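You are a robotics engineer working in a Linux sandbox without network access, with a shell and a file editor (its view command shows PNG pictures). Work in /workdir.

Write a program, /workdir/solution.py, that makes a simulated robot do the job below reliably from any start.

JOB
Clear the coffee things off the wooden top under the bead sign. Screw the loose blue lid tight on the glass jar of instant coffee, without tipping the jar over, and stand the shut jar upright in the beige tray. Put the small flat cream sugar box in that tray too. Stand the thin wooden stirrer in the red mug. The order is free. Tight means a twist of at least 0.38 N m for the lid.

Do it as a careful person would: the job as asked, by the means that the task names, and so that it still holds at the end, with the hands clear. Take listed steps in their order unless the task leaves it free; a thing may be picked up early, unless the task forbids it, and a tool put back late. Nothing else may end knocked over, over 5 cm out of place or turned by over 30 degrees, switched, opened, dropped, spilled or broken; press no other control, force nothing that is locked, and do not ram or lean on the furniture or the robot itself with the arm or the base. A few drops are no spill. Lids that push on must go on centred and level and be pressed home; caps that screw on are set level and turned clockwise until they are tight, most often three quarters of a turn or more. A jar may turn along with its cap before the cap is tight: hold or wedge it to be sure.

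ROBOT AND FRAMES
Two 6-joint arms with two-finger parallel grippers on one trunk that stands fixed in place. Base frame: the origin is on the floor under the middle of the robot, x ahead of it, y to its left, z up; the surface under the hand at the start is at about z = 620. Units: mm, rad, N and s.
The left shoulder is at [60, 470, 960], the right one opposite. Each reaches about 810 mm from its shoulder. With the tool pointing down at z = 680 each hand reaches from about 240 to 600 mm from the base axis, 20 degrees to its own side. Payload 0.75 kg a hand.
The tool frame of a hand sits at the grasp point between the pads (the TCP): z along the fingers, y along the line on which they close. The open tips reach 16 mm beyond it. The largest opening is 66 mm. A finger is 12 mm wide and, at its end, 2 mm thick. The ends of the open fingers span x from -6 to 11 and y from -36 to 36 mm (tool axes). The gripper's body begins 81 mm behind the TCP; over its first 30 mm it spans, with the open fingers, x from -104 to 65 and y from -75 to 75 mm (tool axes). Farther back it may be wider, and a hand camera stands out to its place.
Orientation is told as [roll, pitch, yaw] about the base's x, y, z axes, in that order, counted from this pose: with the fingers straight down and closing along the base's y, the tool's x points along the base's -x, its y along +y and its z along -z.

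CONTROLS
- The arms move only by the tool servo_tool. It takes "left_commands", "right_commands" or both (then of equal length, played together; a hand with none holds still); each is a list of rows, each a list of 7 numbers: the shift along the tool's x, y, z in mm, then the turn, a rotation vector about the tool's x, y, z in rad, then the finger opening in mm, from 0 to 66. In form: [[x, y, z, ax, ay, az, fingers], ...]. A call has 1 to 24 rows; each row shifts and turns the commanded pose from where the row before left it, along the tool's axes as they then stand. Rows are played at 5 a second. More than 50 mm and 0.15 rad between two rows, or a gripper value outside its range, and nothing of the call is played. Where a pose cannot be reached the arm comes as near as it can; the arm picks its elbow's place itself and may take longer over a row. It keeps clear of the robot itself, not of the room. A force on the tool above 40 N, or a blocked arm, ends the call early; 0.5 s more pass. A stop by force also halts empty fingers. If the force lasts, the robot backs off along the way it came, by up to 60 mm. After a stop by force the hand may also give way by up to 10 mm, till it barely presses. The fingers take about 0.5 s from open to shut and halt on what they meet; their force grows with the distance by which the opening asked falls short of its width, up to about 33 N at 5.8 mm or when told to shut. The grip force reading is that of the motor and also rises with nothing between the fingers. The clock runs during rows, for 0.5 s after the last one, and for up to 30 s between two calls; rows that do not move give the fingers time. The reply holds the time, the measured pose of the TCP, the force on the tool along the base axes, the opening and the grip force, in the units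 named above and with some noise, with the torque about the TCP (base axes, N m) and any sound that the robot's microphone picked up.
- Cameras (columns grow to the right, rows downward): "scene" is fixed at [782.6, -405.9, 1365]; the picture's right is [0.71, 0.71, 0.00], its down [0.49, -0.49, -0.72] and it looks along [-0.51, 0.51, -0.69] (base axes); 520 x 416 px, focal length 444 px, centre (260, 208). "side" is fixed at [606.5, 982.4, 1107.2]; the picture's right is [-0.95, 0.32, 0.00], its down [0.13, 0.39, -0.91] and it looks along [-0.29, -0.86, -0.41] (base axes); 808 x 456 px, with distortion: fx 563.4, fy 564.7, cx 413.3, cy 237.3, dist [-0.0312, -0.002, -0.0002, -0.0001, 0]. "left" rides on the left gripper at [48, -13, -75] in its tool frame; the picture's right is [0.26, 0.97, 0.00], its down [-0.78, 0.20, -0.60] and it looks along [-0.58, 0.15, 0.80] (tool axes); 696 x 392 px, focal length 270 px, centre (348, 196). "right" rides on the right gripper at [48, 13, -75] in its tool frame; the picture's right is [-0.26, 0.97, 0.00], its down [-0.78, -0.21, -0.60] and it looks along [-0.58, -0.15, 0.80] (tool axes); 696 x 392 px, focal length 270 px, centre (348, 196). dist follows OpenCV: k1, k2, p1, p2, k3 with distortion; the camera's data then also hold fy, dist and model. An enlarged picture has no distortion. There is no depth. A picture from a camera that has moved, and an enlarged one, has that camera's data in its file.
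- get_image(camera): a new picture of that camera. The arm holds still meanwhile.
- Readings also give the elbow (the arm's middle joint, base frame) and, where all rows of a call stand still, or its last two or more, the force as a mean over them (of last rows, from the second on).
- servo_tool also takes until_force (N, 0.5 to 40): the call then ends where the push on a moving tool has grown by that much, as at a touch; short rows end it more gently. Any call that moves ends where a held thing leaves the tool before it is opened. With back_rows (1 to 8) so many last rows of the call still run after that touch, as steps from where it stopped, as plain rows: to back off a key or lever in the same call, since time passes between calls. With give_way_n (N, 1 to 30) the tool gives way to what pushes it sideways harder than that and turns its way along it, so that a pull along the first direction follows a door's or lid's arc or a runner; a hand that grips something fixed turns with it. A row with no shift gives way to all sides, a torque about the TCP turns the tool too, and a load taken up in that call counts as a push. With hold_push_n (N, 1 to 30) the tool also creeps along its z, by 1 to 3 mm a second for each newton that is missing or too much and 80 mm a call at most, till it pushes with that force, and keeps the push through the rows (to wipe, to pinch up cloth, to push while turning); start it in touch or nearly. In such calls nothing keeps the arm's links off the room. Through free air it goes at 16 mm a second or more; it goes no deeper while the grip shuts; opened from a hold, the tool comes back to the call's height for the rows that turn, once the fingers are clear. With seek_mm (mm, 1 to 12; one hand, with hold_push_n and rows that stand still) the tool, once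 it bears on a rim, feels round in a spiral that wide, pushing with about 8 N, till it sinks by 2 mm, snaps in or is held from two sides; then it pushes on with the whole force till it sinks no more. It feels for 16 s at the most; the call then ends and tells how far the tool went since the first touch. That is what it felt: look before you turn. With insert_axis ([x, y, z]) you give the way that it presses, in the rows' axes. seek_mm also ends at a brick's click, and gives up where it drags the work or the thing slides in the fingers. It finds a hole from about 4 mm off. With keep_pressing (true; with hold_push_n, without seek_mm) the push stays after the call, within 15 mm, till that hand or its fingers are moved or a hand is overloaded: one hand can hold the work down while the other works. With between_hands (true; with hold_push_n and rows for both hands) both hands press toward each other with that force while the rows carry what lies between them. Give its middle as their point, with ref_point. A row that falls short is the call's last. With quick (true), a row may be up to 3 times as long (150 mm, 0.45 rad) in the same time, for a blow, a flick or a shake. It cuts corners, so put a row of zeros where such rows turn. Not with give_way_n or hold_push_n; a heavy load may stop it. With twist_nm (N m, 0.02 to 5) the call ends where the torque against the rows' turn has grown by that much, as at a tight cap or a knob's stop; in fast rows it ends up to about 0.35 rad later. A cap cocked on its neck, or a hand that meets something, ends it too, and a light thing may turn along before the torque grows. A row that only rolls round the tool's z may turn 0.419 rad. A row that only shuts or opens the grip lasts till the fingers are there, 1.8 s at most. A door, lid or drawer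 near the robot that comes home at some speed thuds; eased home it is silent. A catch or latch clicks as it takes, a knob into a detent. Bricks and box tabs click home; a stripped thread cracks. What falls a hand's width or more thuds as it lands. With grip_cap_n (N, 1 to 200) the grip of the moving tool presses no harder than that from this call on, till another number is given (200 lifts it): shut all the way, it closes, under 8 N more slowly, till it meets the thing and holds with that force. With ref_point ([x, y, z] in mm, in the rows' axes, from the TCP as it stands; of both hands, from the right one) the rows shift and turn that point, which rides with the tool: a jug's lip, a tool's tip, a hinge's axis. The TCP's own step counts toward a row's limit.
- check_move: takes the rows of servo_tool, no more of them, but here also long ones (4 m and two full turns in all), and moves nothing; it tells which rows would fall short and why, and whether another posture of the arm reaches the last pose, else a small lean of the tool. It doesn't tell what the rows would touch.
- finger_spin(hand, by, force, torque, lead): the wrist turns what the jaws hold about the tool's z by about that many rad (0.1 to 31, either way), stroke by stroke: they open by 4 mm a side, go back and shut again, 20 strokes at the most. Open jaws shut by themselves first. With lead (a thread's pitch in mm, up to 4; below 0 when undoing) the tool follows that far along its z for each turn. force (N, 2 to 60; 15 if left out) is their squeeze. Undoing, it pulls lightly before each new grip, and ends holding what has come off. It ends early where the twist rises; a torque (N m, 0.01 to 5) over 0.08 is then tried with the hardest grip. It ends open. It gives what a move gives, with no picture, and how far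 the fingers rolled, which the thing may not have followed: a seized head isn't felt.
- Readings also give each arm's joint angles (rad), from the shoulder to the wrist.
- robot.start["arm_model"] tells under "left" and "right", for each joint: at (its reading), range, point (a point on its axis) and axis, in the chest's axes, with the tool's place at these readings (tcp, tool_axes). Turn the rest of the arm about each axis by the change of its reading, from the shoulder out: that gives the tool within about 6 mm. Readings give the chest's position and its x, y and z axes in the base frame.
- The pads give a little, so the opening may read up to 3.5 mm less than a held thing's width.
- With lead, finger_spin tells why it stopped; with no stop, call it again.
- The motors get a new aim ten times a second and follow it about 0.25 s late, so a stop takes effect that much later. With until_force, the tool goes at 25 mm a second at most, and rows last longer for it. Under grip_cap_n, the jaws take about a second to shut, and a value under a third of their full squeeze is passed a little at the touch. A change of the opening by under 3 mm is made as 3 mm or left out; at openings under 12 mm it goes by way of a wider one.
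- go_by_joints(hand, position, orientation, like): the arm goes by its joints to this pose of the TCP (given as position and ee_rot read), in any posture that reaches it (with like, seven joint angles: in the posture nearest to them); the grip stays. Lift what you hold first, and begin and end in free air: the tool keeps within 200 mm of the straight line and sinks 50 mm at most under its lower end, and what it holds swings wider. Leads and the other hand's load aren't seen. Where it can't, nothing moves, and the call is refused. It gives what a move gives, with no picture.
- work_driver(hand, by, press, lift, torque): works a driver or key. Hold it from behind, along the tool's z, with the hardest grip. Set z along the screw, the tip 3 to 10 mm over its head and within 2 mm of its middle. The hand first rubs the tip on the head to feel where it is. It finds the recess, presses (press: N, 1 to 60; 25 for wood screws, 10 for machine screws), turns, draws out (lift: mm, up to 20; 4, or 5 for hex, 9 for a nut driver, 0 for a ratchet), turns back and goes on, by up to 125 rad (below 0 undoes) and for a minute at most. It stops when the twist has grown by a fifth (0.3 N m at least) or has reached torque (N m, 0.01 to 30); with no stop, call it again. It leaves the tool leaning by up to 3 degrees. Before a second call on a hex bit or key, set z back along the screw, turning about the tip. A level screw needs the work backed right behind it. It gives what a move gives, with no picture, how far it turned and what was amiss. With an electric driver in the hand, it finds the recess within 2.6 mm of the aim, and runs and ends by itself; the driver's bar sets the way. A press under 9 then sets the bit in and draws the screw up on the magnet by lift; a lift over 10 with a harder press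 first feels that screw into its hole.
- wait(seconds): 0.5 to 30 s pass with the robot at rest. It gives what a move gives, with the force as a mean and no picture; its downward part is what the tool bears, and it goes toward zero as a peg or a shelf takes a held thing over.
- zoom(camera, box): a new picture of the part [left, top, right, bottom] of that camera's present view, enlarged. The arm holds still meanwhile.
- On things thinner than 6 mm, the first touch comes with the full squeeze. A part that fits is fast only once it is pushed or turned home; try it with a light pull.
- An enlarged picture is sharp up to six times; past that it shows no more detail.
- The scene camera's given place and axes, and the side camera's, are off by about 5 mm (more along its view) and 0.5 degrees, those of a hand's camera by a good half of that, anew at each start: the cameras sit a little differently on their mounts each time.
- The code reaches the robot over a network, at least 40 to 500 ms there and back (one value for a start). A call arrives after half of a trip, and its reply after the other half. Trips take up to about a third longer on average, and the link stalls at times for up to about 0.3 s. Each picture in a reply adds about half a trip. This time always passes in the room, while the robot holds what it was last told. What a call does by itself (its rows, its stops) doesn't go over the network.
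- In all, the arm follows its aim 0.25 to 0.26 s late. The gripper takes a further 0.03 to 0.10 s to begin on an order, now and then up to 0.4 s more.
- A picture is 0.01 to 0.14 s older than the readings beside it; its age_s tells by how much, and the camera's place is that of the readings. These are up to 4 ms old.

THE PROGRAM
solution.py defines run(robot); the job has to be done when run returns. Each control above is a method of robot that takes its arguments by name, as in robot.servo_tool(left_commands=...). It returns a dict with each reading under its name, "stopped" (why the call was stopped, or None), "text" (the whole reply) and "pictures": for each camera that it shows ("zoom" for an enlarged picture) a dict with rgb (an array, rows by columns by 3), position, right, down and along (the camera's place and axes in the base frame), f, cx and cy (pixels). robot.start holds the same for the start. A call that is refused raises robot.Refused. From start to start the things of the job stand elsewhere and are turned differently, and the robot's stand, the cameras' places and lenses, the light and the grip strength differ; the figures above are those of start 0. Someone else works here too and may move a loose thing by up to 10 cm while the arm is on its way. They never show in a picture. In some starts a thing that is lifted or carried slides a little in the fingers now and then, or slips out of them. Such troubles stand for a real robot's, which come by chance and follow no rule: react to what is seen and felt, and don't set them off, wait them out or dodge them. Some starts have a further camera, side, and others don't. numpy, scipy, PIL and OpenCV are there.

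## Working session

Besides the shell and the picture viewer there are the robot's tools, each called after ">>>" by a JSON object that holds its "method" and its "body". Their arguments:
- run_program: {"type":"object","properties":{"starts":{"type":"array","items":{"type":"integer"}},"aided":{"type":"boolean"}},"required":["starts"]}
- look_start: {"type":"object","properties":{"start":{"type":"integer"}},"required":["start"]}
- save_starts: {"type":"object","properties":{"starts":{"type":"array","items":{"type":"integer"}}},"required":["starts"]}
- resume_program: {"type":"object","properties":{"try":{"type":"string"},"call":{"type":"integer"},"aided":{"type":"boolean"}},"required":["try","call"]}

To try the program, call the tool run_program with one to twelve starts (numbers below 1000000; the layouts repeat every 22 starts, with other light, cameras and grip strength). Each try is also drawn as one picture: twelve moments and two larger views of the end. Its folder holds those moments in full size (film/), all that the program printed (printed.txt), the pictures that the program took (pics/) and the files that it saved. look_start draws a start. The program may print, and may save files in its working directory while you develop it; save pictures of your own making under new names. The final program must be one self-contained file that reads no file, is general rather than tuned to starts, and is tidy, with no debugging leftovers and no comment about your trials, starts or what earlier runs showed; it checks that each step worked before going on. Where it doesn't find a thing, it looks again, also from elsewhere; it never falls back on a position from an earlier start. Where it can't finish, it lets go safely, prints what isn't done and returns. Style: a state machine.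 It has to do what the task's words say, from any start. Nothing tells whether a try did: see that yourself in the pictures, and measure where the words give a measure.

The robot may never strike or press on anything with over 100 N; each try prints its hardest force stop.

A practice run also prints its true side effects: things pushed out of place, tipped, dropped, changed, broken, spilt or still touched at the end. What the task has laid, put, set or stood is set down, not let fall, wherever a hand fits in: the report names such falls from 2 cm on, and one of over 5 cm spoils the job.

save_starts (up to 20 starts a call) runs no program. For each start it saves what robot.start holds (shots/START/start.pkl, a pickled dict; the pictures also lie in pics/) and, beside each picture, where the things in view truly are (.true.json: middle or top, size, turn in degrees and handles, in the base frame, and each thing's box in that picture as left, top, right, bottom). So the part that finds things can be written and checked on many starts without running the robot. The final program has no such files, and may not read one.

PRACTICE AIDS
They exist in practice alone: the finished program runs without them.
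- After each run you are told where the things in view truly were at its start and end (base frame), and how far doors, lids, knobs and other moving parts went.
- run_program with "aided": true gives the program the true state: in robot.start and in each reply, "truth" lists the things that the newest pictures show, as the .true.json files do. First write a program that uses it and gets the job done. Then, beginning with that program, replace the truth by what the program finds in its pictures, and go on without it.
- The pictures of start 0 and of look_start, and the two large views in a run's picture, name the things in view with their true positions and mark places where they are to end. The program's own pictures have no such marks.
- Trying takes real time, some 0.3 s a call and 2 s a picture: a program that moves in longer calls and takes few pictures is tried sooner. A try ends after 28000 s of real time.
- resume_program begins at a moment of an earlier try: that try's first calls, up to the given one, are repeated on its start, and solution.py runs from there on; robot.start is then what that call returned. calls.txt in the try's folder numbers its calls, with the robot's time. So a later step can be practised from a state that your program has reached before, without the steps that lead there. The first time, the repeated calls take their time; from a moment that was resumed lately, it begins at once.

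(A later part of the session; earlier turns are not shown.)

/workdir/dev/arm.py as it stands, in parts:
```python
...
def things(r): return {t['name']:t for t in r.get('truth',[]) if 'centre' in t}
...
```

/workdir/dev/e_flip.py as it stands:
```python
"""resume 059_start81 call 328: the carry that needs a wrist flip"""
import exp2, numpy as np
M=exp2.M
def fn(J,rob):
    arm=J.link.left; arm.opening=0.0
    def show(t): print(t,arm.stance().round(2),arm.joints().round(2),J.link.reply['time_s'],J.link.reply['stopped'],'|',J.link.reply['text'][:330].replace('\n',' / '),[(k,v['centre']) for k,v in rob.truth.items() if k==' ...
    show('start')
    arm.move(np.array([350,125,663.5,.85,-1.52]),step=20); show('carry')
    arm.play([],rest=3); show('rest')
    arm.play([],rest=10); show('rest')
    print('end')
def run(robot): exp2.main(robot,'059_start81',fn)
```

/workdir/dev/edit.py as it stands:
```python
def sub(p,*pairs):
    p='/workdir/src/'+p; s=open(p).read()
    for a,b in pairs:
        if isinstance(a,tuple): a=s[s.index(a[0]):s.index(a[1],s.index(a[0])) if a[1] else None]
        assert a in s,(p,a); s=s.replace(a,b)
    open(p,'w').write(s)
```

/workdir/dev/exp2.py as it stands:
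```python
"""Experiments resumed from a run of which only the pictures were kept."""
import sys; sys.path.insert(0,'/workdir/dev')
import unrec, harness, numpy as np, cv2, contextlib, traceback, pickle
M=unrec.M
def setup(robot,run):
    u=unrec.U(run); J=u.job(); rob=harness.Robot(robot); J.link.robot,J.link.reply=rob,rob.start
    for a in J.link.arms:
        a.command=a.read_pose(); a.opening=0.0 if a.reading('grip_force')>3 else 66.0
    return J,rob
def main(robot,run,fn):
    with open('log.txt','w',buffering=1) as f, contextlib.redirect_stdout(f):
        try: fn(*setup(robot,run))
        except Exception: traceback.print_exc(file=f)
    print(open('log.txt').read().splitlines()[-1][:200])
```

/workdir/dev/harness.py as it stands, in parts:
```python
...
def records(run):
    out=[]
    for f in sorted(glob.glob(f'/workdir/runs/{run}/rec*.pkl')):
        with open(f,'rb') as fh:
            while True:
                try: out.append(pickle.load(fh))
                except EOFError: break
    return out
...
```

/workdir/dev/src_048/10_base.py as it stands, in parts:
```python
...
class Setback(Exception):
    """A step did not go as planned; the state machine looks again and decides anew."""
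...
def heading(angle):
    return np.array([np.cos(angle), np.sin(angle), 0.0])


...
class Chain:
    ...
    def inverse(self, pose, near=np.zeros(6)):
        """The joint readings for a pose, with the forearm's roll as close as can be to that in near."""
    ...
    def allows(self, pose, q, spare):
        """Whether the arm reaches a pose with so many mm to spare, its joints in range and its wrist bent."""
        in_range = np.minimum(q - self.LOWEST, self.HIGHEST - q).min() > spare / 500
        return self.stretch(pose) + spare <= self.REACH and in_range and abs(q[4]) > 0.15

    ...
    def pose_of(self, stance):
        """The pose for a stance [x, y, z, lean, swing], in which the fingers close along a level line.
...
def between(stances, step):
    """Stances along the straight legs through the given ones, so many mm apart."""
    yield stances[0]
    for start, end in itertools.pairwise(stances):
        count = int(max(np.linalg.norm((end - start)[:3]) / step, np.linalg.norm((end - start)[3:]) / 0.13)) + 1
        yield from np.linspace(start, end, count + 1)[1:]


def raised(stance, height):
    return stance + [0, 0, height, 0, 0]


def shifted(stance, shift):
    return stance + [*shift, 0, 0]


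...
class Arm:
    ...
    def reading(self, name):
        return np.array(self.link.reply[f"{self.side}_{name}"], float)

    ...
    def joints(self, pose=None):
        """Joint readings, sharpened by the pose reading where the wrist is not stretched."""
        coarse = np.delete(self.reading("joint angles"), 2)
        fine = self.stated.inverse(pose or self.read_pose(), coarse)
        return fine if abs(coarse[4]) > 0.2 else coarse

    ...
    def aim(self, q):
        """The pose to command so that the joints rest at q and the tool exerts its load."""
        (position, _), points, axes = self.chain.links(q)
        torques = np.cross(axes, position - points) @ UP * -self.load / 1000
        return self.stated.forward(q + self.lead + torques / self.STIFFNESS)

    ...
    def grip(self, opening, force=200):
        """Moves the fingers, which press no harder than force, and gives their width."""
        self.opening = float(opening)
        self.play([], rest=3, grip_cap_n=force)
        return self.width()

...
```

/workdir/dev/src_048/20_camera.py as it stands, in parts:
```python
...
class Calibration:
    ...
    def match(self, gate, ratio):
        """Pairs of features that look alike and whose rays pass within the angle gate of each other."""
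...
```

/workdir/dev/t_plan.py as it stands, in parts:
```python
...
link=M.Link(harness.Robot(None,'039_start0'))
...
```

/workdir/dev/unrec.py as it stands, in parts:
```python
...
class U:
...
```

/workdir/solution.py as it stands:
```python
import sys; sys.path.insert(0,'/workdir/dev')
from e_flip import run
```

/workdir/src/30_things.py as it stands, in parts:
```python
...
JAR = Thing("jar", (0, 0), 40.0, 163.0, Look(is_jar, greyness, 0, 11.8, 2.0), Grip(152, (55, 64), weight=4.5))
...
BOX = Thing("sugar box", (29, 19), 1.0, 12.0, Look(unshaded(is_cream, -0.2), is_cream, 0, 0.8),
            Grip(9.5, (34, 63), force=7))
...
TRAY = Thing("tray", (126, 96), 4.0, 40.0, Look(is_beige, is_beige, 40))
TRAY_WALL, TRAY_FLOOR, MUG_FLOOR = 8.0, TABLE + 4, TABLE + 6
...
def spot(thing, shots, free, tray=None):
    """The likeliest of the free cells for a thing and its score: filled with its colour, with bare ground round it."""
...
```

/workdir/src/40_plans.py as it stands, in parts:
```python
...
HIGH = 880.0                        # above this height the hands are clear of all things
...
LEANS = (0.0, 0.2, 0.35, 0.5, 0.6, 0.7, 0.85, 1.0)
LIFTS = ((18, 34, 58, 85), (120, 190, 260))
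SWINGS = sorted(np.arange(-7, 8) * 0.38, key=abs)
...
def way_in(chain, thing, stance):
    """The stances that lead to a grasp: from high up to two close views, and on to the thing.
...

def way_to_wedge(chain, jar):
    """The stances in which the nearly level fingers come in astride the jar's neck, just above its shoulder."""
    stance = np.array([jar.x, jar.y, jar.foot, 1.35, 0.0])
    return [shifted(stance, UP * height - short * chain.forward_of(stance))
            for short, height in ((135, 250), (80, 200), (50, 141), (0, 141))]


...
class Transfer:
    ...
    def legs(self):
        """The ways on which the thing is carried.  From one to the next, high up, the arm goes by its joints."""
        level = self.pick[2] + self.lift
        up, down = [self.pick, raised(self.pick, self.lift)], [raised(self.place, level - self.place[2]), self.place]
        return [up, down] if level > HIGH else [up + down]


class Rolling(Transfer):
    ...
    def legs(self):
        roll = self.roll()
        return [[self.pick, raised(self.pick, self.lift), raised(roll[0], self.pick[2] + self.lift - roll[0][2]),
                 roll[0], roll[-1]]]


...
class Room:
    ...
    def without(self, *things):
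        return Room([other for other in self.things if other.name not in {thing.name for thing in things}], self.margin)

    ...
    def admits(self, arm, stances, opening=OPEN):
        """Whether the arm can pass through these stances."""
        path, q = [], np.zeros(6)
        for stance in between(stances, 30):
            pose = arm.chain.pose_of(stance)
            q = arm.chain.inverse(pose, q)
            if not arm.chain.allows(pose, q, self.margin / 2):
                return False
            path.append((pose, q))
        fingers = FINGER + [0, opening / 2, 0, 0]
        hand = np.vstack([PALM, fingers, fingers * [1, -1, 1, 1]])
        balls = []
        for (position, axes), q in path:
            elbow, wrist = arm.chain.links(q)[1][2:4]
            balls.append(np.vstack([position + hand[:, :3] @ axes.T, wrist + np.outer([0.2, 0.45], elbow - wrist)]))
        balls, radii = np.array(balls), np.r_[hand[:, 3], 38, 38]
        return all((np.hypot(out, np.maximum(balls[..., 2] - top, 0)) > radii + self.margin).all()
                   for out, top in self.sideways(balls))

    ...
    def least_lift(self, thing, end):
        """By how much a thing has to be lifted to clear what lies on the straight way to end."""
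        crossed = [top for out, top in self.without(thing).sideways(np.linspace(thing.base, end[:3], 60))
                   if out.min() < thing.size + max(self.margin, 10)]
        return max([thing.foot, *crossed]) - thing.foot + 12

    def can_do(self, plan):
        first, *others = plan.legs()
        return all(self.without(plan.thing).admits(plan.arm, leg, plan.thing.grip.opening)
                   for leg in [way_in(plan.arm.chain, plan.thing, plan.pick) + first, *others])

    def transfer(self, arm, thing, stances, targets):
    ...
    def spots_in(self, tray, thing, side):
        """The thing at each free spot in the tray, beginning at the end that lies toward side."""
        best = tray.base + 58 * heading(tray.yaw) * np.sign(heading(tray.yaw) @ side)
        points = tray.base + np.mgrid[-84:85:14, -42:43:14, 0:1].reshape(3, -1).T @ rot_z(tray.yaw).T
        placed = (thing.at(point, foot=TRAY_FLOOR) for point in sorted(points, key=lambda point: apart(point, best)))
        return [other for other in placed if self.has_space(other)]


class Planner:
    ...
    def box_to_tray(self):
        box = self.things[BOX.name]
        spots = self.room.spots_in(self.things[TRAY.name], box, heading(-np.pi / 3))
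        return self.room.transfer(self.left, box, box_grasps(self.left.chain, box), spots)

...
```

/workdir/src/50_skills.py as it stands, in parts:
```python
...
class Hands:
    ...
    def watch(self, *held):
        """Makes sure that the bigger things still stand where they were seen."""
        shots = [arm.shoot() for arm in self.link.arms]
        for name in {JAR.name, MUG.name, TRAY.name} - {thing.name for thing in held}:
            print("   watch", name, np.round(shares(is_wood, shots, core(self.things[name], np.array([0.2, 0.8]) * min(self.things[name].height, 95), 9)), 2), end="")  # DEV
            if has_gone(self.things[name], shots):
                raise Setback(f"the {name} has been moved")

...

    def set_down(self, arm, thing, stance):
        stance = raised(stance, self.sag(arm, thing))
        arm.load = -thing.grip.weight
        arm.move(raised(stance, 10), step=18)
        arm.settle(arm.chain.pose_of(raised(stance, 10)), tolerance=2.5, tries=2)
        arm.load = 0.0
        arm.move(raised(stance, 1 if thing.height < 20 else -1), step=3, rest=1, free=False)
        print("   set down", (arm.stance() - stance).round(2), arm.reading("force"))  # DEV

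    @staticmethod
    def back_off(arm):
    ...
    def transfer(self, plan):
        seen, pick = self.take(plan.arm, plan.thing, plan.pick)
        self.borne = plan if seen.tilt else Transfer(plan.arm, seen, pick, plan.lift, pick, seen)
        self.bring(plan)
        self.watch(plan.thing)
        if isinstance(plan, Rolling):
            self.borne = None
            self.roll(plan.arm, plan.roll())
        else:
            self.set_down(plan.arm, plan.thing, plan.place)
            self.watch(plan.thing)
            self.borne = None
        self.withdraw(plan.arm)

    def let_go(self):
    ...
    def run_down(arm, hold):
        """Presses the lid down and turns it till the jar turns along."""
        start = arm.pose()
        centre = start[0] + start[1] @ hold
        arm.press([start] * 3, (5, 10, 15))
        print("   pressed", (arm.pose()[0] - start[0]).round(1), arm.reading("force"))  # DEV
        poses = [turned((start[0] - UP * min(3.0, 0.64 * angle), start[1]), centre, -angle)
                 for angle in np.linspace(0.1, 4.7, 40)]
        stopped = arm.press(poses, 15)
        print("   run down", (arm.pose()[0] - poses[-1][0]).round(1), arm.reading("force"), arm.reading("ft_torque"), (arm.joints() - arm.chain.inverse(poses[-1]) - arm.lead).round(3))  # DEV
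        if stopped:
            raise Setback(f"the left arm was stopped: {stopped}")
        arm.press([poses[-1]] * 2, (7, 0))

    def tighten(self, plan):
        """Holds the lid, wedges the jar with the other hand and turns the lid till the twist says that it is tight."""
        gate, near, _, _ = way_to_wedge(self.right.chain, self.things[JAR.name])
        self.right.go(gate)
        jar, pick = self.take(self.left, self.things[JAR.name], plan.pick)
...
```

```bash
cd /workdir; sed -n 1,80p dev/harness.py; ls runs | tail -40 | tr '\n' ' '; ls runs/057_start62
```

```text
"""Records (and replays) the robot's replies while the real program runs."""
import pickle, cv2, numpy as np, os, glob, time
def pack(r):
    r=dict(r)
    if r.get('pictures'): r['pictures']={k:{**p,'rgb':cv2.imencode('.png',p['rgb'])[1]} for k,p in r['pictures'].items()}
    return r
def unpack(r):
    r=dict(r)
    if r.get('pictures'): r['pictures']={k:{**p,'rgb':cv2.imdecode(p['rgb'],1)} for k,p in r['pictures'].items()}
    return r
def records(run):
    out=[]
    for f in sorted(glob.glob(f'/workdir/runs/{run}/rec*.pkl')):
        with open(f,'rb') as fh:
            while True:
                try: out.append(pickle.load(fh))
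                except EOFError: break
    return out
class EndOfRecord(BaseException): pass
class Robot:
    class Refused(Exception): pass
    def __init__(s,live=None,src=None,upto=None,verbose=False):
        s.live=live; s.old=records(src) if src else []; s.n=0; s.verbose=verbose; s.truth={}; s.size=0
        if live is not None: s.Refused=live.Refused
        if upto is not None: s.old=s.old[:upto+1]
        s.start=unpack(s.old[0][2]) if s.old else live.start
        s.note(s.start); s.keep(s.old[0] if s.old else ('start',{},pack(s.start)))
    def note(s,r):
        for t in r.get('truth') or []:
            if 'centre' in t: s.truth[t['name']]=t
    def keep(s,rec):
        if s.live is None: return
        b=pickle.dumps(rec); s.size+=len(b)
        with open('rec%02d.pkl'%(s.size//30e6),'ab') as f: f.write(b)
    def __getattr__(s,name):
        def call(**kw):
            s.n+=1
            if s.n<len(s.old):
                rec=s.old[s.n]
                if rec[0]!=name: raise RuntimeError(f'replay diverges at {s.n}: {rec[0]} vs {name}')
            elif s.live is None: raise EndOfRecord
            else:
                try: rec=(name,kw,pack(getattr(s.live,name)(**kw)))
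                except s.Refused as e: rec=(name,kw,str(e))
            s.keep(rec)
            if isinstance(rec[2],str): raise s.Refused(rec[2])
            r=unpack(rec[2]); s.note(r); r.pop('truth',None); return r
        return call
def build():
    src=''.join(open(f).read() for f in sorted(glob.glob('/workdir/src/*.py')))
    return src
def load():
    import types, sys, linecache
    src=build(); m=types.ModuleType('main'); sys.modules['main']=m
    linecache.cache['main.py']=(len(src),None,src.splitlines(True),'main.py')
    exec(compile(src,'main.py','exec'),m.__dict__); return m
def main(robot,src=None,upto=None):
    """Runs the program with its prints going to log.txt; only setbacks and the end are shown."""
    import contextlib, traceback
    cv2.setNumThreads(1); np.set_printoptions(suppress=True,linewidth=200); open('main.py','w').write(build())
    with open('log.txt','w',buffering=1) as f, contextlib.redirect_stdout(f):
        try: load().run(Robot(robot,src,upto))
        except Exception: traceback.print_exc(file=f)
    import resource; open('mem.txt','w').write(str(resource.getrusage(0)))
    lines=open('log.txt').read().splitlines()
    for l in lines[:-1]:
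        if 'Setback' in l: print(l[l.index('Setback'):][:110])
    print(lines[-1][:200])
050_start49 050_start50 050_start51 050_start52 050_start53 050_start54 050_start55 050_start59 051_start50 052_start50 053_start50 054_start50 055_start50 056_start50 057_start46 057_start56 057_start57 057_start58 057_start60 057_start61 057_start62 057_start63 057_start64 057_start65 057_start66 057_start72 058_start62 059_start67 059_start68 059_start69 059_start70 059_start71 059_start73 059_start74 059_start75 059_start76 059_start77 059_start81 059_start88 060_start81 cal.pkl
calls.txt
film
film.png
log.txt
main.py
mem.txt
pics
printed.txt
rec00.pkl
rec01.pkl
rec02.pkl
solution.py
```

```bash
cd /workdir; cat > dev/t_text.py <<'E'
import sys,glob,os,re,pickle; sys.path.insert(0,'/workdir/dev')
import harness
from collections import Counter
C=Counter(); ex={}
for run in sys.argv[1:]:
  for r in sorted(glob.glob('/workdir/runs/'+run)):
    name=os.path.basename(r)
    for i,(tool,kw,rep) in enumerate(harness.records(name)):
        if isinstance(rep,str): 
            k=('REFUSED',tool,re.sub(r'[-\d.]+','#',rep)[:160]); C[k]+=1; ex.setdefault(k,(name,i)); continue
        if tool in('get_image','start'): continue
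        for l in rep.get('text','').splitlines():
            if re.match(r'(time_s|left_|right_|chest)',l): continue
            k=(tool,re.sub(r'[-\d.]+','#',l)[:330]); C[k]+=1; ex.setdefault(k,(name,i))
for k,n in C.most_common(25): print(n,k,ex[k])
E
python3 dev/t_text.py '057_*' '060_*' '048_*'
```

```text
2863 ('servo_tool', "left joints allow a turn about the tool's z of: [#, #]") ('057_start46', 2)
1639 ('servo_tool', "right joints allow a turn about the tool's z of: [#, #]") ('057_start46', 4)
67 ('servo_tool', 'stops so far: #, the hardest at # N') ('057_start62', 328)
46 ('servo_tool', 'stopped in row # (left hand): the torque grew by the amount asked; the commanded pose is now the measured one') ('057_start46', 255)
31 ('go_by_joints', 'stops so far: #, the hardest at # N') ('057_start62', 336)
9 ('REFUSED', 'go_by_joints', 'it found no way there; nothing moved') ('057_start46', 409)
5 ('servo_tool', 'stopped in row # (left hand): the held thing left the tool; the commanded pose is now the measured one') ('057_start62', 277)
3 ('servo_tool', 'head pan, tilt: [#, #]') ('060_start81', 1)
1 ('servo_tool', 'stopped in row # (left hand): the force on the tool passed its limit at # N (the readings are from after the stop); the commanded pose is now the measured one') ('057_start62', 328)
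1 ('servo_tool', "left hand out of reach, approached as far as the arm can: row # (row #: the arm would meet the robot's body; short by # mm and # rad)") ('057_start66', 97)
1 ('servo_tool', 'left hand out of reach, approached as far as the arm can: row # (row #: joint # at its end (# is at the shoulder); short by # mm and # rad)') ('060_start81', 1)
1 ('servo_tool', 'heard: thud') ('048_start14', 367)
```

```bash
cd /workdir; python3 - <<'E'
import sys; sys.path.insert(0,'dev')
import harness,numpy as np
np.set_printoptions(suppress=True,precision=2,linewidth=200)
for run,idx in (('060_start81',[1]),('057_start66',[96,97,98,99])):
    R=harness.records(run)
    for i in idx:
        tool,kw,rep=R[i]
        print(run,i,tool,{k:(len(v) if hasattr(v,'__len__') else v) for k,v in kw.items()},rep.get('time_s'),rep.get('left_position'),rep.get('left_joint angles'),[l for l in rep['text'].splitlines() if 'reach' in l], [k for k in rep.keys() if not k.startswith(('left_','right_'))])
E
grep -n "STEP\|Setback" runs/057_start66/log.txt | head
```

```text
060_start81 1 servo_tool {'left_commands': 24} 466.7 [578.3, 153.6, 690.8] [0.557, 1.019, 0.0, 1.541, -3.054, 0.314, 3.014] ['left hand out of reach, approached as far as the arm can: row 4 (row 4: joint 4 at its end (1 is at the shoulder); short by 12.0 mm and 0.07 rad)'] ['stopped', 'text', 'time_s', 'left hand out of reach, approached as far as the arm can', "left joints allow a turn about the tool's z of", 'chest position', 'chest axes', 'head pan, tilt', 'truth', 'pictures']
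057_start66 96 get_image {'camera': 4} None None None [] ['stopped', 'text', 'taken', 'truth', 'pictures']
057_start66 97 servo_tool {'left_commands': 3} 158.8 [239.3, 189.6, 794.2] [1.007, 0.297, 0.0, 2.18, -0.014, 0.653, 0.049] ["left hand out of reach, approached as far as the arm can: row 3 (row 3: the arm would meet the robot's body; short by 11.0 mm and 0.0 rad)"] ['stopped', 'text', 'time_s', 'left hand out of reach, approached as far as the arm can', "left joints allow a turn about the tool's z of", 'chest position', 'chest axes', 'truth', 'pictures']
057_start66 98 servo_tool {'left_commands': 2} 160.2 [239.9, 191.6, 791.2] [1.0, 0.304, 0.0, 2.18, -0.01, 0.651, 0.042] [] ['stopped', 'text', 'time_s', "left joints allow a turn about the tool's z of", 'chest position', 'chest axes', 'truth', 'pictures']
057_start66 99 servo_tool {'left_commands': 2} 161.5 [241.5, 190.4, 790.6] [0.995, 0.309, 0.0, 2.175, -0.002, 0.648, 0.037] [] ['stopped', 'text', 'time_s', "left joints allow a turn about the tool's z of", 'chest position', 'chest axes', 'truth', 'pictures']
10:STEP 67.7 box_to_tray 24.0 Transfer [608.01 197.86 629.5    0.5   -0.12] left sugar box 85 [393.1  360.5  633.5    0.5   -1.14]
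26:STEP 147.1 lid_to_jar 4.0 Transfer [258. 175. 772.   0.   0.] left jar 18 [365. 140. 772.   0.   0.]
42:STEP 229.7 lid_to_jar 4.0 Transfer [362.13 147.13 772.     0.     0.  ] left jar 18 [365. 140. 772.   0.   0.]
58:STEP 305.4 lid_to_jar 4.0 Capping [309.71  61.38 634.5    0.     1.14]
77:STEP 410.9 lid_to_jar 12.0 Transfer [362.44 146.74 776.     0.     0.  ] left jar 18 [350. 125. 776.   0.   0.]
91:STEP 487.0 lid_to_jar 24.0 Tightening [349.26 126.63 776.     0.     1.34]
109:STEP 605.3 jar_to_tray 24.0 Transfer [347.15 117.04 763.     0.     0.  ] left jar 58 [315.82 443.23 767.     0.     0.  ]
123:STEP 685.6 stirrer_to_mug 12.0 Transfer [ 418.8 -137.7  626.5    0.     2.5] right stirrer 300 [367.65 -23.24 746.15   1.45   0.  ]
```

```bash
cd /workdir; cat dev/edit.py; sed -n 1,135p src/30_things.py
```

```text
def sub(p,*pairs):
    p='/workdir/src/'+p; s=open(p).read()
    for a,b in pairs:
        if isinstance(a,tuple): a=s[s.index(a[0]):s.index(a[1],s.index(a[0])) if a[1] else None]
        assert a in s,(p,a); s=s.replace(a,b)
    open(p,'w').write(s)

# ------------------------------------------------------------------------------------------------------ things

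def ramp(value, zero, one):
    return np.clip((value - zero) / (one - zero), 0, 1)


# Each of these rates pixels from 0 to 1 by their tints against the wood.

def is_wood(light, red, yellow):
    return ramp(np.hypot(red, yellow), 0.09, 0.04) * ramp(yellow - red, 0.09, 0.05) * ramp(light, -0.6, -0.4)


def is_blue(light, red, yellow):
    return ramp(yellow, -0.15, -0.4) * ramp(light - (red + 2 * yellow) / 3, -0.9, -0.55)


def is_red(light, red, yellow):
    return ramp(red, 0.05, 0.35)


def is_mug(light, red, yellow):
    grey = ramp(red, -0.04, -0.09) * ramp(yellow, -0.03, -0.08) * ramp(yellow, -0.35, -0.25) * ramp(light, -0.8, -0.5)
    return np.maximum(is_red(light, red, yellow), 0.6 * grey)


def is_jar(light, red, yellow):
    """Dark coffee or blue label."""
    return np.maximum(ramp(light, -0.2, -0.55) * ramp(red, 0.25, 0.1), is_blue(light, red, yellow))


def is_cream(light, red, yellow):
    return ramp(red, -0.03, -0.09) * ramp(yellow, -0.01, -0.05) * ramp(yellow, -0.25, -0.15) * ramp(light, -0.7, -0.4)


def is_beige(light, red, yellow):
    return ramp(yellow - red, 0.04, 0.09) * ramp(light, -0.8, -0.5)


def is_straw(light, red, yellow):
    """Yellower than what lies around it."""
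    streak = (128 + 500 * np.minimum(1.5 * yellow, yellow - red)).clip(0, 255).astype(np.uint8)
    return ramp(streak.astype(np.float32) - cv2.medianBlur(streak, 71), 10, 35) * ramp(light, -1.1, -0.8)


def unshaded(rate, dim):
    """A rating that leaves out what is as dim as that, as a thing is only in the shadow of a hand."""
    return lambda light, red, yellow: rate(light, red, yellow) * ramp(light, dim, dim + 0.2)


def greyness(light, red, yellow):
    """An open scale, on which the rim of the glass stands out against both wood and coffee."""
    return -light - 4 * red - 1.5 * yellow


@dataclass(frozen=True)
class Look:
    """How a thing shows in a picture."""
    body: object                        # rates the pixels that may belong to it
    edge: object                        # rates the pixels along its outline
    depth: float                        # that outline reaches so far down from its top
    inset: float = 0.0                  # and lies so far inside its footprint
    line: float = 0.0                   # width of the outline where it is a line, as that of glass is


@dataclass(frozen=True)
class Grip:
    """How a thing is held: the pads' height above its foot, the range of widths that they read, and so on."""
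    height: float
    widths: tuple
    force: float = 200.0
    weight: float = 0.0
    opening: float = OPEN


@dataclass(frozen=True)
class Thing:
    """A prism over a rectangle with rounded corners: half its straight sides, and the corners' radius."""
    name: str
    half: tuple
    radius: float
    height: float
    look: Look = None
    grip: Grip = None
    x: float = 0.0
    y: float = 0.0
    foot: float = TABLE
    yaw: float = 0.0
    tilt: float = 0.0                   # by how much it has fallen over, in the direction of yaw

    @property
    def base(self):
        return np.array([self.x, self.y, self.foot])

    @property
    def top(self):
        return self.base + self.height * self.axes[:, 2]

    @property
    def axes(self):
        return rot_z(self.yaw) @ rot_y(self.tilt)

    @property
    def is_round(self):
        return not any(self.half) and not self.tilt

    @property
    def size(self):
        """Radius of the circle round its footprint."""
        return np.hypot(*self.half) + self.radius

    def at(self, point, **changes):
        return replace(self, x=float(point[0]), y=float(point[1]), **changes)

    def moved(self, by):
        """The thing after a shift and a turn about the upright, given as four numbers."""
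        return self.at(self.base + by[:3], foot=self.foot + by[2], yaw=self.yaw + by[3])

    def outside(self, points):
        """How far points lie outside its footprint; below zero inside."""
        beyond = np.abs((points[..., :2] - self.base[:2]) @ rot_z(self.yaw)[:2, :2]) - self.half
        return np.linalg.norm(np.maximum(beyond, 0), axis=-1) + np.minimum(beyond.max(-1), 0) - self.radius

    def beside(self, points):
        """How far points lie beside it.  Of the tray, only the wall counts."""
        out = self.outside(points)
        return np.maximum(out, -out - TRAY_WALL if self.name == TRAY.name else 0)

    def ring(self, level, inset=0.0):
        """Points round its corners, so far above its foot."""
        angles = (np.arange(48) + 0.5) * np.pi / 24
        normals = np.c_[np.cos(angles), np.sin(angles)]
        flat = np.sign(normals) * self.half + normals * (self.radius - inset)
        return np.c_[flat, np.full(48, level)] @ self.axes.T + self.base
```

```bash
cd /workdir; cat dev/t_plan.py; cat dev/t_replan.py; cat dev/build.py; grep -n "TIP" src/*.py dev/t_*.py dev/unrec.py | head
```

```text
from survey import *
import truth, types, sys
from test_find import true_thing
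link=M.Link(harness.Robot(None,'039_start0'))
def world(s):
    d,T=truth.load(s)
    if 'finished work tray' not in T: T['finished work tray']=dict(centre=[420,350,640],yaw=20)
    W={k.name:true_thing(k,T) for k in (M.LID,M.JAR,M.MUG,M.BOX,M.STIRRER,M.TRAY)}
    m=W['mug']; W['handle']=M.HANDLE.at(m.base+57*M.heading(m.yaw),yaw=m.yaw)
    return W
def show(p): return f'{p.arm.side[0]} {p.thing.name[:3]} l{p.pick[3]:.1f} h{p.lift:.0f}'
def play(W):
    J=M.Job.__new__(M.Job); J.things=W; J.tight=False; J.set_down={"jar","sugar box","stirrer"}; out=[]
    for i in range(12):
        for step,m in J.choices():
            p=step(M.Planner(link,W,m))
            if p: break
        else: break
        if isinstance(p,M.Transfer): out.append(f'{m:.0f} '+show(p)); W[p.thing.name]=p.target
        elif isinstance(p,M.Capping): out.append(f'{m:.0f} cap'); W.pop('lid'); W['jar']=M.SHUT_JAR.at(W['jar'].base)
        else: J.tight=True
    return out,J.undone()
if __name__=='__main__':
  for s in (map(int,sys.argv[1:]) if sys.argv[1:] else range(22)):
    t=time.time(); out,undone=play(world(s))
    print(s,' | '.join(out),undone or '','%.0fs'%(time.time()-t),flush=True)
"""t_replan.py RUN K [tight]: the plan after survey K of an unrecorded run"""
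from unrec import *
def replan(run,k,tight):
    u=U(run); J=u.job(); g,T=u.surveys()[k]
    with contextlib.redirect_stdout(io.StringIO()): J.recognise([u.shot(n) for n in g])
    J.tight=tight; J.set_down={'jar','sugar box'}
    for step,m in J.choices():
        p=step(M.Planner(u.link,J.things,m))
        if p: break
    print(step.__name__,m,p.pick.round(2),*([p.arm.side,p.lift,p.place.round(2)] if isinstance(p,M.Transfer) else []))
    return u,J,p
if __name__=='__main__': replan(sys.argv[1],int(sys.argv[2]),len(sys.argv)>3)
"""Writes the self-contained solution.py (build.py) or the recording wrapper (build.py dev)."""
import sys, harness, re
if sys.argv[1:]: src="import sys; sys.path.insert(0,'/workdir/dev')\nimport harness\ndef run(robot):\n    harness.main(robot)\n"
else:
    src=''.join(l for l in harness.build().splitlines(True) if not l.rstrip().endswith('# DEV'))
    compile(src,'solution.py','exec')
    for i,l in enumerate(src.splitlines(),1):
        if len(l)>120: print('long',i,l)
open('/workdir/solution.py','w').write(src); print(len(src.splitlines()),'lines')
src/10_base.py:20:TIP = 16.0                          # the fingertips reach this far beyond the TCP
```

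```bash
cd /workdir/dev; python3 - <<'E'
from edit import sub
sub('10_base.py',
('''TIP = 16.0                          # the fingertips reach this far beyond the TCP
PAD = 10.0                          # and the middle of the pads this far
''','''PAD = 10.0                          # the middle of the pads lies this far beyond the TCP
'''),
('''            if stopped:
                return stopped
        return None

    def follow''','''            if stopped:
                return stopped
            if "out of reach" in self.link.reply["text"]:
                goal, self.command = self.command[0], self.aim(self.joints())
                return "its aim is out of reach" if np.linalg.norm(goal - self.command[0]) > 20 else None
        return None

    def follow'''))
sub('40_plans.py',
('LIFTS = ((18, 34, 58, 85), (120, 190, 260))','LIFTS = ((18, 34, 58, 70, 85), (120, 190, 260))'),
('''def way_to_wedge(chain, jar):''','''def way_out(chain, stance):
    """The stances in which the hand leaves a thing: back along its fingers, and up."""
    back = shifted(stance, -45 * chain.pose_of(stance)[1][:, 2])
    return [back, raised(back, max(0.0, HIGH - back[2]))]


def way_to_wedge(chain, jar):'''),
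('''        """Whether the arm can pass through these stances."""
        path, q = [], np.zeros(6)
        for stance in between(stances, 30):
            pose = arm.chain.pose_of(stance)
            q = arm.chain.inverse(pose, q)
            if not arm.chain.allows(pose, q, self.margin / 2):
                return False
''','''        """Whether the arm can pass through these stances without flipping its wrist."""
        path, q = [], np.zeros(6)
        for stance in between(stances, 30):
            pose = arm.chain.pose_of(stance)
            q = arm.chain.inverse(pose, q)
            if not arm.chain.allows(pose, q, self.margin / 2) or (path and np.abs(q - path[-1][1]).max() > 1.2):
                return False
'''),
('''        """By how much a thing has to be lifted to clear what lies on the straight way to end."""
''','''        """The lift with which a thing clears what lies on the straight way to end, even if it slides in the grip."""
'''),
('''        return max([thing.foot, *crossed]) - thing.foot + 12
''','''        spare = max(12, thing.height - thing.grip.height + 4)
        return max([12, *(top - thing.foot + spare for top in crossed)])
'''),
('''        first, *others = plan.legs()
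        return all(self.without(plan.thing).admits(plan.arm, leg, plan.thing.grip.opening)
                   for leg in [way_in(plan.arm.chain, plan.thing, plan.pick) + first, *others])
''','''        legs = plan.legs()
        legs[0] = way_in(plan.arm.chain, plan.thing, plan.pick) + legs[0]
        legs[-1] = legs[-1] + way_out(plan.arm.chain, legs[-1][-1])
        return all(self.without(plan.thing).admits(plan.arm, leg, plan.thing.grip.opening) for leg in legs)
'''),
('''        box = self.things[BOX.name]
        spots = self.room.spots_in(self.things[TRAY.name], box, heading(-np.pi / 3))
''','''        """Lays the box at one end of the tray, which leaves the rest to the jar, or anywhere once that is in."""
        box, tray = self.things[BOX.name], self.things[TRAY.name]
        spots = [spot for spot in self.room.spots_in(tray, box, heading(-np.pi / 3))
                 if abs((spot.base - tray.base) @ heading(tray.yaw)) > 40 or self.things[JAR.name].foot == TRAY_FLOOR]
'''))
sub('50_skills.py',
('''    def set_down(self, arm, thing, stance):
        stance = raised(stance, self.sag(arm, thing))
''','''    def set_down(self, arm, thing, stance):
        """Lowers what the hand holds till it stands, and tells whether it still hung as it was taken."""
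        sag = self.sag(arm, thing)
        stance = raised(stance, sag)
'''),
('''        print("   set down", (arm.stance() - stance).round(2), arm.reading("force"))  # DEV
''','''        print("   set down", (arm.stance() - stance).round(2), arm.reading("force"))  # DEV
        return sag < 8
'''),
('''        else:
            self.set_down(plan.arm, plan.thing, plan.place)
            self.watch(plan.thing)
            self.borne = None
''','''        else:
            straight = self.set_down(plan.arm, plan.thing, plan.place)
            self.watch(plan.thing)
            self.borne = None
            if not straight:
                raise Setback(f"the {plan.thing.name} has slid in the fingers and may stand askew")
'''))
E
sed -n 135,175p ../src/30_things.py; time python3 t_plan.py 2>&1 | cut -c1-200
```

```text
LID = Thing("lid", (0, 0), 32.5, 26.0, Look(is_blue, is_blue, 26, 1.0), Grip(14.5, (61, 65.3)))
JAR = Thing("jar", (0, 0), 40.0, 163.0, Look(is_jar, greyness, 0, 11.8, 2.0), Grip(152, (55, 64), weight=4.5))
SHUT_JAR = Thing("jar", (0, 0), 40.0, 167.0, Look(is_jar, is_blue, 24, 8.5), Grip(156, (61, 65.3), weight=4.5))
UPTURNED_LID = replace(LID, name="upturned lid", grip=Grip(18, (61, 67), force=7))
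LID_ON_EDGE = replace(UPTURNED_LID, name="lid on its edge", tilt=np.pi / 2)
FALLEN_JAR = replace(LID, name="jar", tilt=np.pi / 2, grip=Grip(0, (61, 65.3), force=14, weight=4.5))     # by its lid
FALLEN_BODY = Thing("jar's body", (44, 0), 40.0, 70.0, Look(is_jar, is_jar, 60, 5.0))
MUG = Thing("mug", (0, 0), 39.0, 95.0, Look(is_mug, is_red, 95))
HANDLE = Thing("handle", (14, 0), 7.0, 85.0)
BOX = Thing("sugar box", (29, 19), 1.0, 12.0, Look(unshaded(is_cream, -0.2), is_cream, 0, 0.8),
            Grip(9.5, (34, 63), force=7))
STIRRER = Thing("stirrer", (64, 4), 1.0, 4.0, Look(unshaded(is_straw, -0.4), is_straw, 4),
                Grip(6.5, (1.5, 12), force=15, opening=36))
TRAY = Thing("tray", (126, 96), 4.0, 40.0, Look(is_beige, is_beige, 40))
TRAY_WALL, TRAY_FLOOR, MUG_FLOOR = 8.0, TABLE + 4, TABLE + 6

HOLLOW = 0.22                       # the lid's mouth is lit more unevenly than this, its top less so

CELL = 3.0
SHIFTS = np.eye(4)[:3]              # the ways of a thing that moves without turning
GRID = np.mgrid[150:790:CELL, -560:700:CELL].transpose(1, 2, 0)


def plan_view(shots, rate, level):
    """The mean rating that the shots give each cell of the grid at that height; near shots count more."""
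    total, count = np.zeros(GRID.shape[:2], np.float32), np.full(GRID.shape[:2], 1e-6, np.float32)
    points = np.dstack([GRID, np.full(GRID.shape[:2], level)])
    for shot in shots:
        rating, seen = shot.sample(rate(*shot.tints), shot.project(points))
        weight = seen * np.minimum(1, 400 / np.linalg.norm(points - shot.camera()[0], axis=-1)) ** 3
        total += rating * weight
        count += weight
    return total / count


def average(view, mask):
    """The mean of a plan view over a mask, for each place of the mask."""
    return cv2.filter2D(view, -1, (mask / mask.sum()).astype(np.float32), borderType=cv2.BORDER_CONSTANT).clip(0)

0 24 l sug l0.5 h70 | 4 l jar l0.0 h18 | 4 cap | 24 l jar l0.0 h70 | 12 r sti l0.0 h300  6s
1 24 l jar l0.0 h18 | 24 r lid l0.0 h18 | 24 cap | 24 l jar l0.0 h70 | 12 l sug l0.5 h58 | 24 r sti l-0.3 h300  3s
2 24 l sug l0.3 h70 | 24 l jar l0.0 h18 | 24 r lid l0.0 h18 | 24 cap | 24 l jar l0.0 h70 | 24 r sti l-0.3 h300  2s
3 24 l sug l0.2 h70 | 24 l jar l0.0 h18 | 24 r lid l0.0 h18 | 24 cap | 24 l jar l0.0 h70 | 24 r sti l-0.3 h300  3s
4 24 l jar l0.2 h18 | 24 r lid l0.0 h18 | 24 cap | 24 l jar l0.2 h70 | 24 r sug l0.5 h18 | 12 l sug l0.0 h58 | 24 r sti l-0.3 h300  2s
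5 24 l sug l0.5 h70 | 24 l jar l0.0 h18 | 24 r lid l0.0 h18 | 24 cap | 24 l jar l0.0 h70 | 4 r sti l0.0 h300  2s
6 24 l sug l0.2 h70 | 24 l jar l0.0 h18 | 24 r lid l0.0 h18 | 24 cap | 24 l jar l0.0 h70 | 12 r sti l-0.1 h300  3s
7 12 l sug l0.3 h58 | 24 l jar l0.0 h18 | 24 r lid l0.5 h58 | 24 cap | 24 l jar l0.0 h70 | 24 r sti l-0.3 h300  1s
8 24 l sug l0.6 h70 | 24 l jar l0.0 h18 | 24 r lid l0.0 h18 | 24 cap | 24 l jar l0.0 h70 | 24 r sti l-0.3 h300  1s
9 24 l jar l0.2 h18 | 24 r lid l0.0 h18 | 24 cap | 24 l jar l0.0 h70 | 12 l sug l0.5 h58 | 24 r sti l-0.3 h300  2s
10 12 r jar l0.5 h18 | 12 r lid l0.0 h18 | 12 cap | 24 l jar l0.0 h70 | 24 r sug l0.5 h18 | 12 l sug l0.0 h58 | 24 r sti l-0.3 h300  2s
11 12 r jar l0.5 h18 | 12 r lid l0.0 h18 | 12 cap | 24 l jar l0.0 h70 | 24 r sug l0.6 h85 | 12 l sug l0.0 h58 | 24 r sti l-0.1 h300  3s
12 12 l jar l0.0 h18 | 12 cap | 24 l jar l0.0 h70 | 12 l sug l0.2 h58 | 12 r sti l0.2 h300  2s
13 24 l sug l0.5 h70 | 24 l jar l0.0 h58 | 24 r lid l0.0 h18 | 24 cap | 24 l jar l0.0 h70 | 24 r sti l-0.3 h300  2s
14 24 l sug l0.3 h70 | 24 l jar l0.0 h18 | 24 r lid l0.0 h18 | 24 cap | 24 l jar l0.0 h70 | 24 r sti l-0.3 h300  2s
15 24 l sug l0.6 h70 | 24 l jar l0.0 h58 | 24 r lid l0.6 h18 | 24 cap | 24 l jar l0.0 h70 | 12 r sti l-0.3 h300  1s
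16 24 l sug l0.3 h70 | 24 l jar l0.0 h18 | 24 r lid l0.0 h18 | 24 cap | 24 l jar l0.0 h70 | 24 r sti l-0.3 h300  2s
17 12 l jar l0.2 h18 | 12 r lid l0.0 h18 | 12 cap | 24 l jar l0.0 h70 | 12 l sug l0.3 h58 | 24 r sti l-0.3 h300  5s
18 24 l sug l0.3 h70 | 24 l jar l0.0 h18 | 24 cap | 24 l jar l0.0 h70 | 24 r sti l-0.1 h300  1s
19 24 l sug l0.3 h70 | 24 l jar l0.0 h18 | 24 r lid l0.5 h58 | 24 cap | 24 l jar l0.0 h70 | 24 r sti l-0.1 h300  1s
20 24 l sug l0.0 h70 | 24 l jar l0.0 h18 | 24 r lid l0.0 h18 | 24 cap | 24 l jar l0.0 h70 | 24 r sti l-0.3 h300  4s
21 24 l jar l0.5 h18 | 24 r lid l0.0 h18 | 24 cap | 24 l jar l0.0 h70 | 12 r sug l0.2 h18 | 12 l sug l0.0 h58 | 24 r sti l-0.3 h300  3s
real	0m53.253s
user	0m53.189s
sys	0m0.107s
```

```bash
cd /workdir/dev
cat unrec.py | head -70; tail -3 ../runs/059_start74/calls.txt; cat ../runs/059_start81/printed.txt | head
```

```text
"""Rebuilds a run from its pictures alone: calibration, surveys and the close looks that followed them."""
import sys; sys.path.insert(0,'/workdir/dev')
import harness, numpy as np, pickle, os, glob, json, cv2, io, contextlib, dataclasses
np.set_printoptions(precision=2,suppress=True,linewidth=200); cv2.setNumThreads(1)
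M=harness.load()
START=pickle.load(open('/workdir/shots/0/start.pkl','rb'))
class Fake:
    start=START
def pic(f,rgb=True):
    d={k:np.array(v) if isinstance(v,list) else v for k,v in json.load(open(f)).items()}
    d['rgb']=cv2.imread(f[:-4]+'png')[...,::-1].copy() if rgb else None; return d
class U:
    def __init__(s,run):
        s.run=run; s.dir=f'/workdir/runs/{run}'; s.link=M.Link(Fake)
        s.files=sorted((int(os.path.basename(f).split('_')[0]),f) for f in glob.glob(s.dir+'/pics/*_left.json')+glob.glob(s.dir+'/pics/*_right.json'))
        s.files=dict(x for x in s.files if x[0]>0); s.ns=list(s.files)
        first=[s.shot(n) for n in s.ns[:16]]
        for arm in s.link.arms: M.learn_look(arm.eye,[x for x in first if x.eye is arm.eye])
        f=s.dir+'/cal.pkl'
        if not os.path.exists(f):
            C=M.Calibration(s.link.arms,first); C.apply(); pickle.dump(C.unknowns,open(f,'wb'))
        for arm,p in zip(s.link.arms,pickle.load(open(f,'rb')).reshape(2,-1)): arm.chain,arm.eye.error=M.Chain(arm.side,p[:11]),p[11:]
        s.first=first
    def shot(s,n,rgb=True):
        f=s.files[n]; return M.Shot(getattr(s.link,f[:-5].split('_')[-1]).eye,pic(f,rgb))
    def pose(s,n):
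        sh=s.shot(n,False); return sh.eye.arm.chain.forward(sh.joints)
    def groups(s):
        out=[]
        for n in s.ns:
            arm=s.shot(n,False).eye.arm; p=s.pose(n)
            d=[np.linalg.norm(p[0]-M.view_pose(arm,v)[0])+100*np.linalg.norm(M.to_rotvec(p[1].T@M.view_pose(arm,v)[1])) for v in M.VIEWS]
            k=int(np.argmin(d))
            if d[k]>45: continue
            if k==0 and arm.side=='left': out.append([])
            if out: out[-1].append(n)
        return [g for g in out if len(g)>=8]
    def job(s):
        J=M.Job(Fake); J.link=s.link; J.hands=M.Hands(s.link); J.top=M.find_top(s.first); return J
    def surveys(s):
        """[(picture numbers, {name:(height,x,y,foot,yaw)})]"""
        f=s.dir+'/surveys.pkl'
        if not os.path.exists(f):
            J=s.job(); out=[]
            for g in s.groups():
                with contextlib.redirect_stdout(io.StringIO()): J.recognise([s.shot(n) for n in g])
                out.append((g,{k:(t.height,t.x,t.y,t.foot,t.yaw) for k,t in J.things.items()}))
            pickle.dump(out,open(f,'wb'))
        return pickle.load(open(f,'rb'))
    def looks(s,kind):
        """(picture number, thing as surveyed) for the two close looks before each grasp of that kind"""
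        S=s.surveys()
        for (g,T),end in zip(S,[g[0] for g,_ in S[1:]]+[1e9]):
            if kind.name not in T: continue
            h,x,y,foot,yaw=T[kind.name]; t=kind.at((x,y),foot=foot,yaw=yaw); got=0
            for n in [n for n in s.ns if g[-1]<n<end][:8]:
                p=s.pose(n)
                if got<2 and p[0][2]<foot+kind.height+125 and np.linalg.norm(p[0]-t.top)<(165 if got==0 else 95) and kind.at((x,y),yaw=yaw).outside(p[0]+p[1][:,2]*((p[0][2]-foot-kind.height/2)/-p[1][2,2]))<35: got+=1; yield n,t
if __name__=='__main__':
    for run in sys.argv[1:]:
        u=U(run); print(run,len(u.surveys()),[n for n,_ in u.looks(M.BOX)],[n for n,_ in u.looks(M.STIRRER)],flush=True)
449 603.1 s go_by_joints
450 605.0 s go_by_joints
451 606.7 s go_by_joints
The job is done.
```

```bash
cd /workdir/dev; cat > e_lean.py <<'E'
"""resume 059_start74 at its end: the jar leans on the box and is re-placed"""
import exp2, numpy as np
M=exp2.M
def fn(J,rob):
    J.tight=True; J.set_down={'sugar box','stirrer'}
    J.calibrate=J.recover
    J.run()
def run(robot): exp2.main(robot,'059_start74',fn)
E
python3 -c "
import sys; sys.path.insert(0,'/workdir/dev'); import unrec; u=unrec.U('059_start74'); print(len(u.files))"
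printf "import sys; sys.path.insert(0,'/workdir/dev')\nfrom e_lean import run\n" > ../solution.py
```

```text
146
```

>>> {"method": "resume_program", "body": {"try": "059_start74", "call": 451, "aided": true}}

```text
start 74: the program ran to its end; ended at 695 s after 72 calls; force stops 0; side effects: none; picture: runs/061_start74/film.png
truly, at the start (base frame, mm): coffee jar middle [335.0, 101.0, 701.0], turned 24.0 degrees; wooden stirrer middle [317.0, -241.0, 622.0], turned -18.0 degrees; staff mug0 top [443.0, -109.0, 626.0], turned -177.0 degrees; finished work tray top [363.0, 309.0, 622.0], turned -176.0 degrees; sugar box middle [606.0, 177.0, 626.0], turned 5.0 degrees; button middle [787.0, 327.0, 853.0], turned -105.0 degrees; button middle [787.0, 361.0, 853.0], turned 131.0 degrees; star charm middle [785.0, 265.0, 853.0], turned 148.0 degrees; star charm middle [787.0, 229.0, 853.0], turned -88.0 degrees; round bead middle [787.0, 424.0, 860.0], turned -122.0 degrees; finished work tray middle [363.0, 309.0, 640.0], turned -176.0 degrees; round bead middle [787.0, 327.0, 787.0], turned -173.0 degrees; round bead middle [787.0, 458.0, 860.0], turned 114.0 degrees; round bead middle [787.0, 361.0, 787.0], turned 63.0 degrees; round bead middle [787.0, 167.0, 860.0], turned 165.0 degrees; button middle [820.0, 327.0, 853.0], turned 162.0 degrees
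truly, at the end (base frame, mm): coffee jar middle [302.0, 321.0, 705.0], turned 18.0 degrees; wooden stirrer middle [448.0, -104.0, 680.0], turned 38.0 degrees; staff mug0 top [443.0, -109.0, 626.0], turned -177.0 degrees; finished work tray top [370.0, 307.0, 622.0], turned -176.0 degrees; sugar box middle [358.0, 282.0, 630.0], turned -55.0 degrees; lid middle [302.0, 321.0, 777.0], turned 158.0 degrees; finished work tray middle [370.0, 307.0, 640.0], turned -176.0 degrees; capsule machine crank middle [580.0, -630.0, 901.0], turned to 0.0 degrees (shut 0.0, open 1110.0); mug middle [424.0, -110.0, 668.0], turned -177.0 degrees; hopper capsule middle [649.0, -570.0, 1065.0], turned -91.0 degrees; hopper capsule middle [649.0, -620.0, 1065.0], turned -90.0 degrees
truly, parts that move: capsule machine crank turns from 0 (shut) to 1110 (open) degrees: 0 at the start, 0 to 0 on the way, 0 at the end; top plan chest drawer slides from 0 (shut) to 613 (open) mm: 0 at the start, 0 to 0 on the way, 0 at the end; second plan chest drawer slides from 0 (shut) to 613 (open) mm: -0 at the start, -0 to -0 on the way, -0 at the end; third plan chest drawer slides from 0 (shut) to 613 (open) mm: 0 at the start, 0 to 0 on the way, 0 at the end; top third small parts cabinet drawer slides from 0 (shut) to 125 (open) mm: 0 at the start, 0 to 0 on the way, 0 at the end; second top third small parts cabinet drawer slides from 0 (shut) to 125 (open) mm: 0 at the start, 0 to 0 on the way, 0 at the end; second top second small parts cabinet drawer slides from 0 (shut) to 125 (open) mm: 0 at the start, 0 to 0 on the way, 0 at the end
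The job is done.
```

```bash
cd /workdir; cut -c1-170 runs/061_start74/log.txt; python3 dev/build.py; grep -n "DEV\|print" solution.py; ls runs | sed 's/.*_start//' | sort -n | uniq | tr '\n' ' '
```

```text
   tray 620 score 0.67 quality 0.89 [371.5 312.7 620. ]
   mug 620 score 0.36 quality 0.81 [ 449.4 -103.2  620. ]
   jar 624 score 0.51 quality 1.00 [303. 325. 624.]
   lid on jar quality 0.87 [295.  333.9 764.7]
   sugar box 624 score 0.75 quality 0.95 [360.  286.7 624. ]
   in mug [0.21 0.23]
STEP 638.7 jar_to_tray 12.0 Transfer [295.   333.89 767.     0.     0.  ] left jar 70 [299.45 334.95 767.     0.     0.  ]
   watch mug [0.01]   watch jar [0.02 0.  ]   watch tray [0.01 0.01]   look jar q 0.69 d [ 2.  -0.5  0. ] yaw 0.000
   look jar q 0.61 d [ 1.3 -1.1  0. ] yaw 0.000
   at grasp [-0.3  -0.9  -0.58  0.    0.  ] [-9.9  4.1  4. ]
   width 64.8 23.0
   lifted [ 0.1 -0.1 -1.5 -0.   0. ] -4.5 [  1.5  -0.2 -18.2]
   sag -5.2 q 0.68
   watch mug [0.01]   watch tray [0.01 0.  ]   sag -5.3 q 0.68
   set down [-0.38  0.33 -0.8  -0.    0.  ] [ 1.5 -0.6 10.8]
   watch mug [0.01]   watch tray [0.01 0.  ]   tray 620 score 0.69 quality 0.90 [371.7 312.5 620. ]
   mug 620 score 0.36 quality 0.84 [ 449.4 -103.   620. ]
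   jar 624 score 0.54 quality 1.00 [306. 328. 624.]
   lid on jar quality 1.00 [303.6 324.4 764.4]
   sugar box 624 score 0.78 quality 1.00 [360.2 286.5 624. ]
   in mug [0.2  0.23]
The job is done.
1687 lines
577:    inset: float = 0.0                  # and lies so far inside its footprint
624:        """Radius of the circle round its footprint."""
635:        """How far points lie outside its footprint; below zero inside."""
1554:                print(f"Setback: {setback}.")
1683:        print("Not done: " + "; ".join(undone) + "." if undone else "The job is done.")
0 1 2 3 4 5 6 7 8 9 10 11 12 13 14 15 16 17 18 19 20 21 44 45 46 47 48 49 50 51 52 53 54 55 56 57 58 59 60 61 62 63 64 65 66 67 68 69 70 71 72 73 74 75 76 77 81 88 
```

```bash
cd /workdir; cp solution.py dev/solution_062.py; df -h /workdir | tail -1
```

```text
/dev/vda        252G  8.5G   73G  11% /
```

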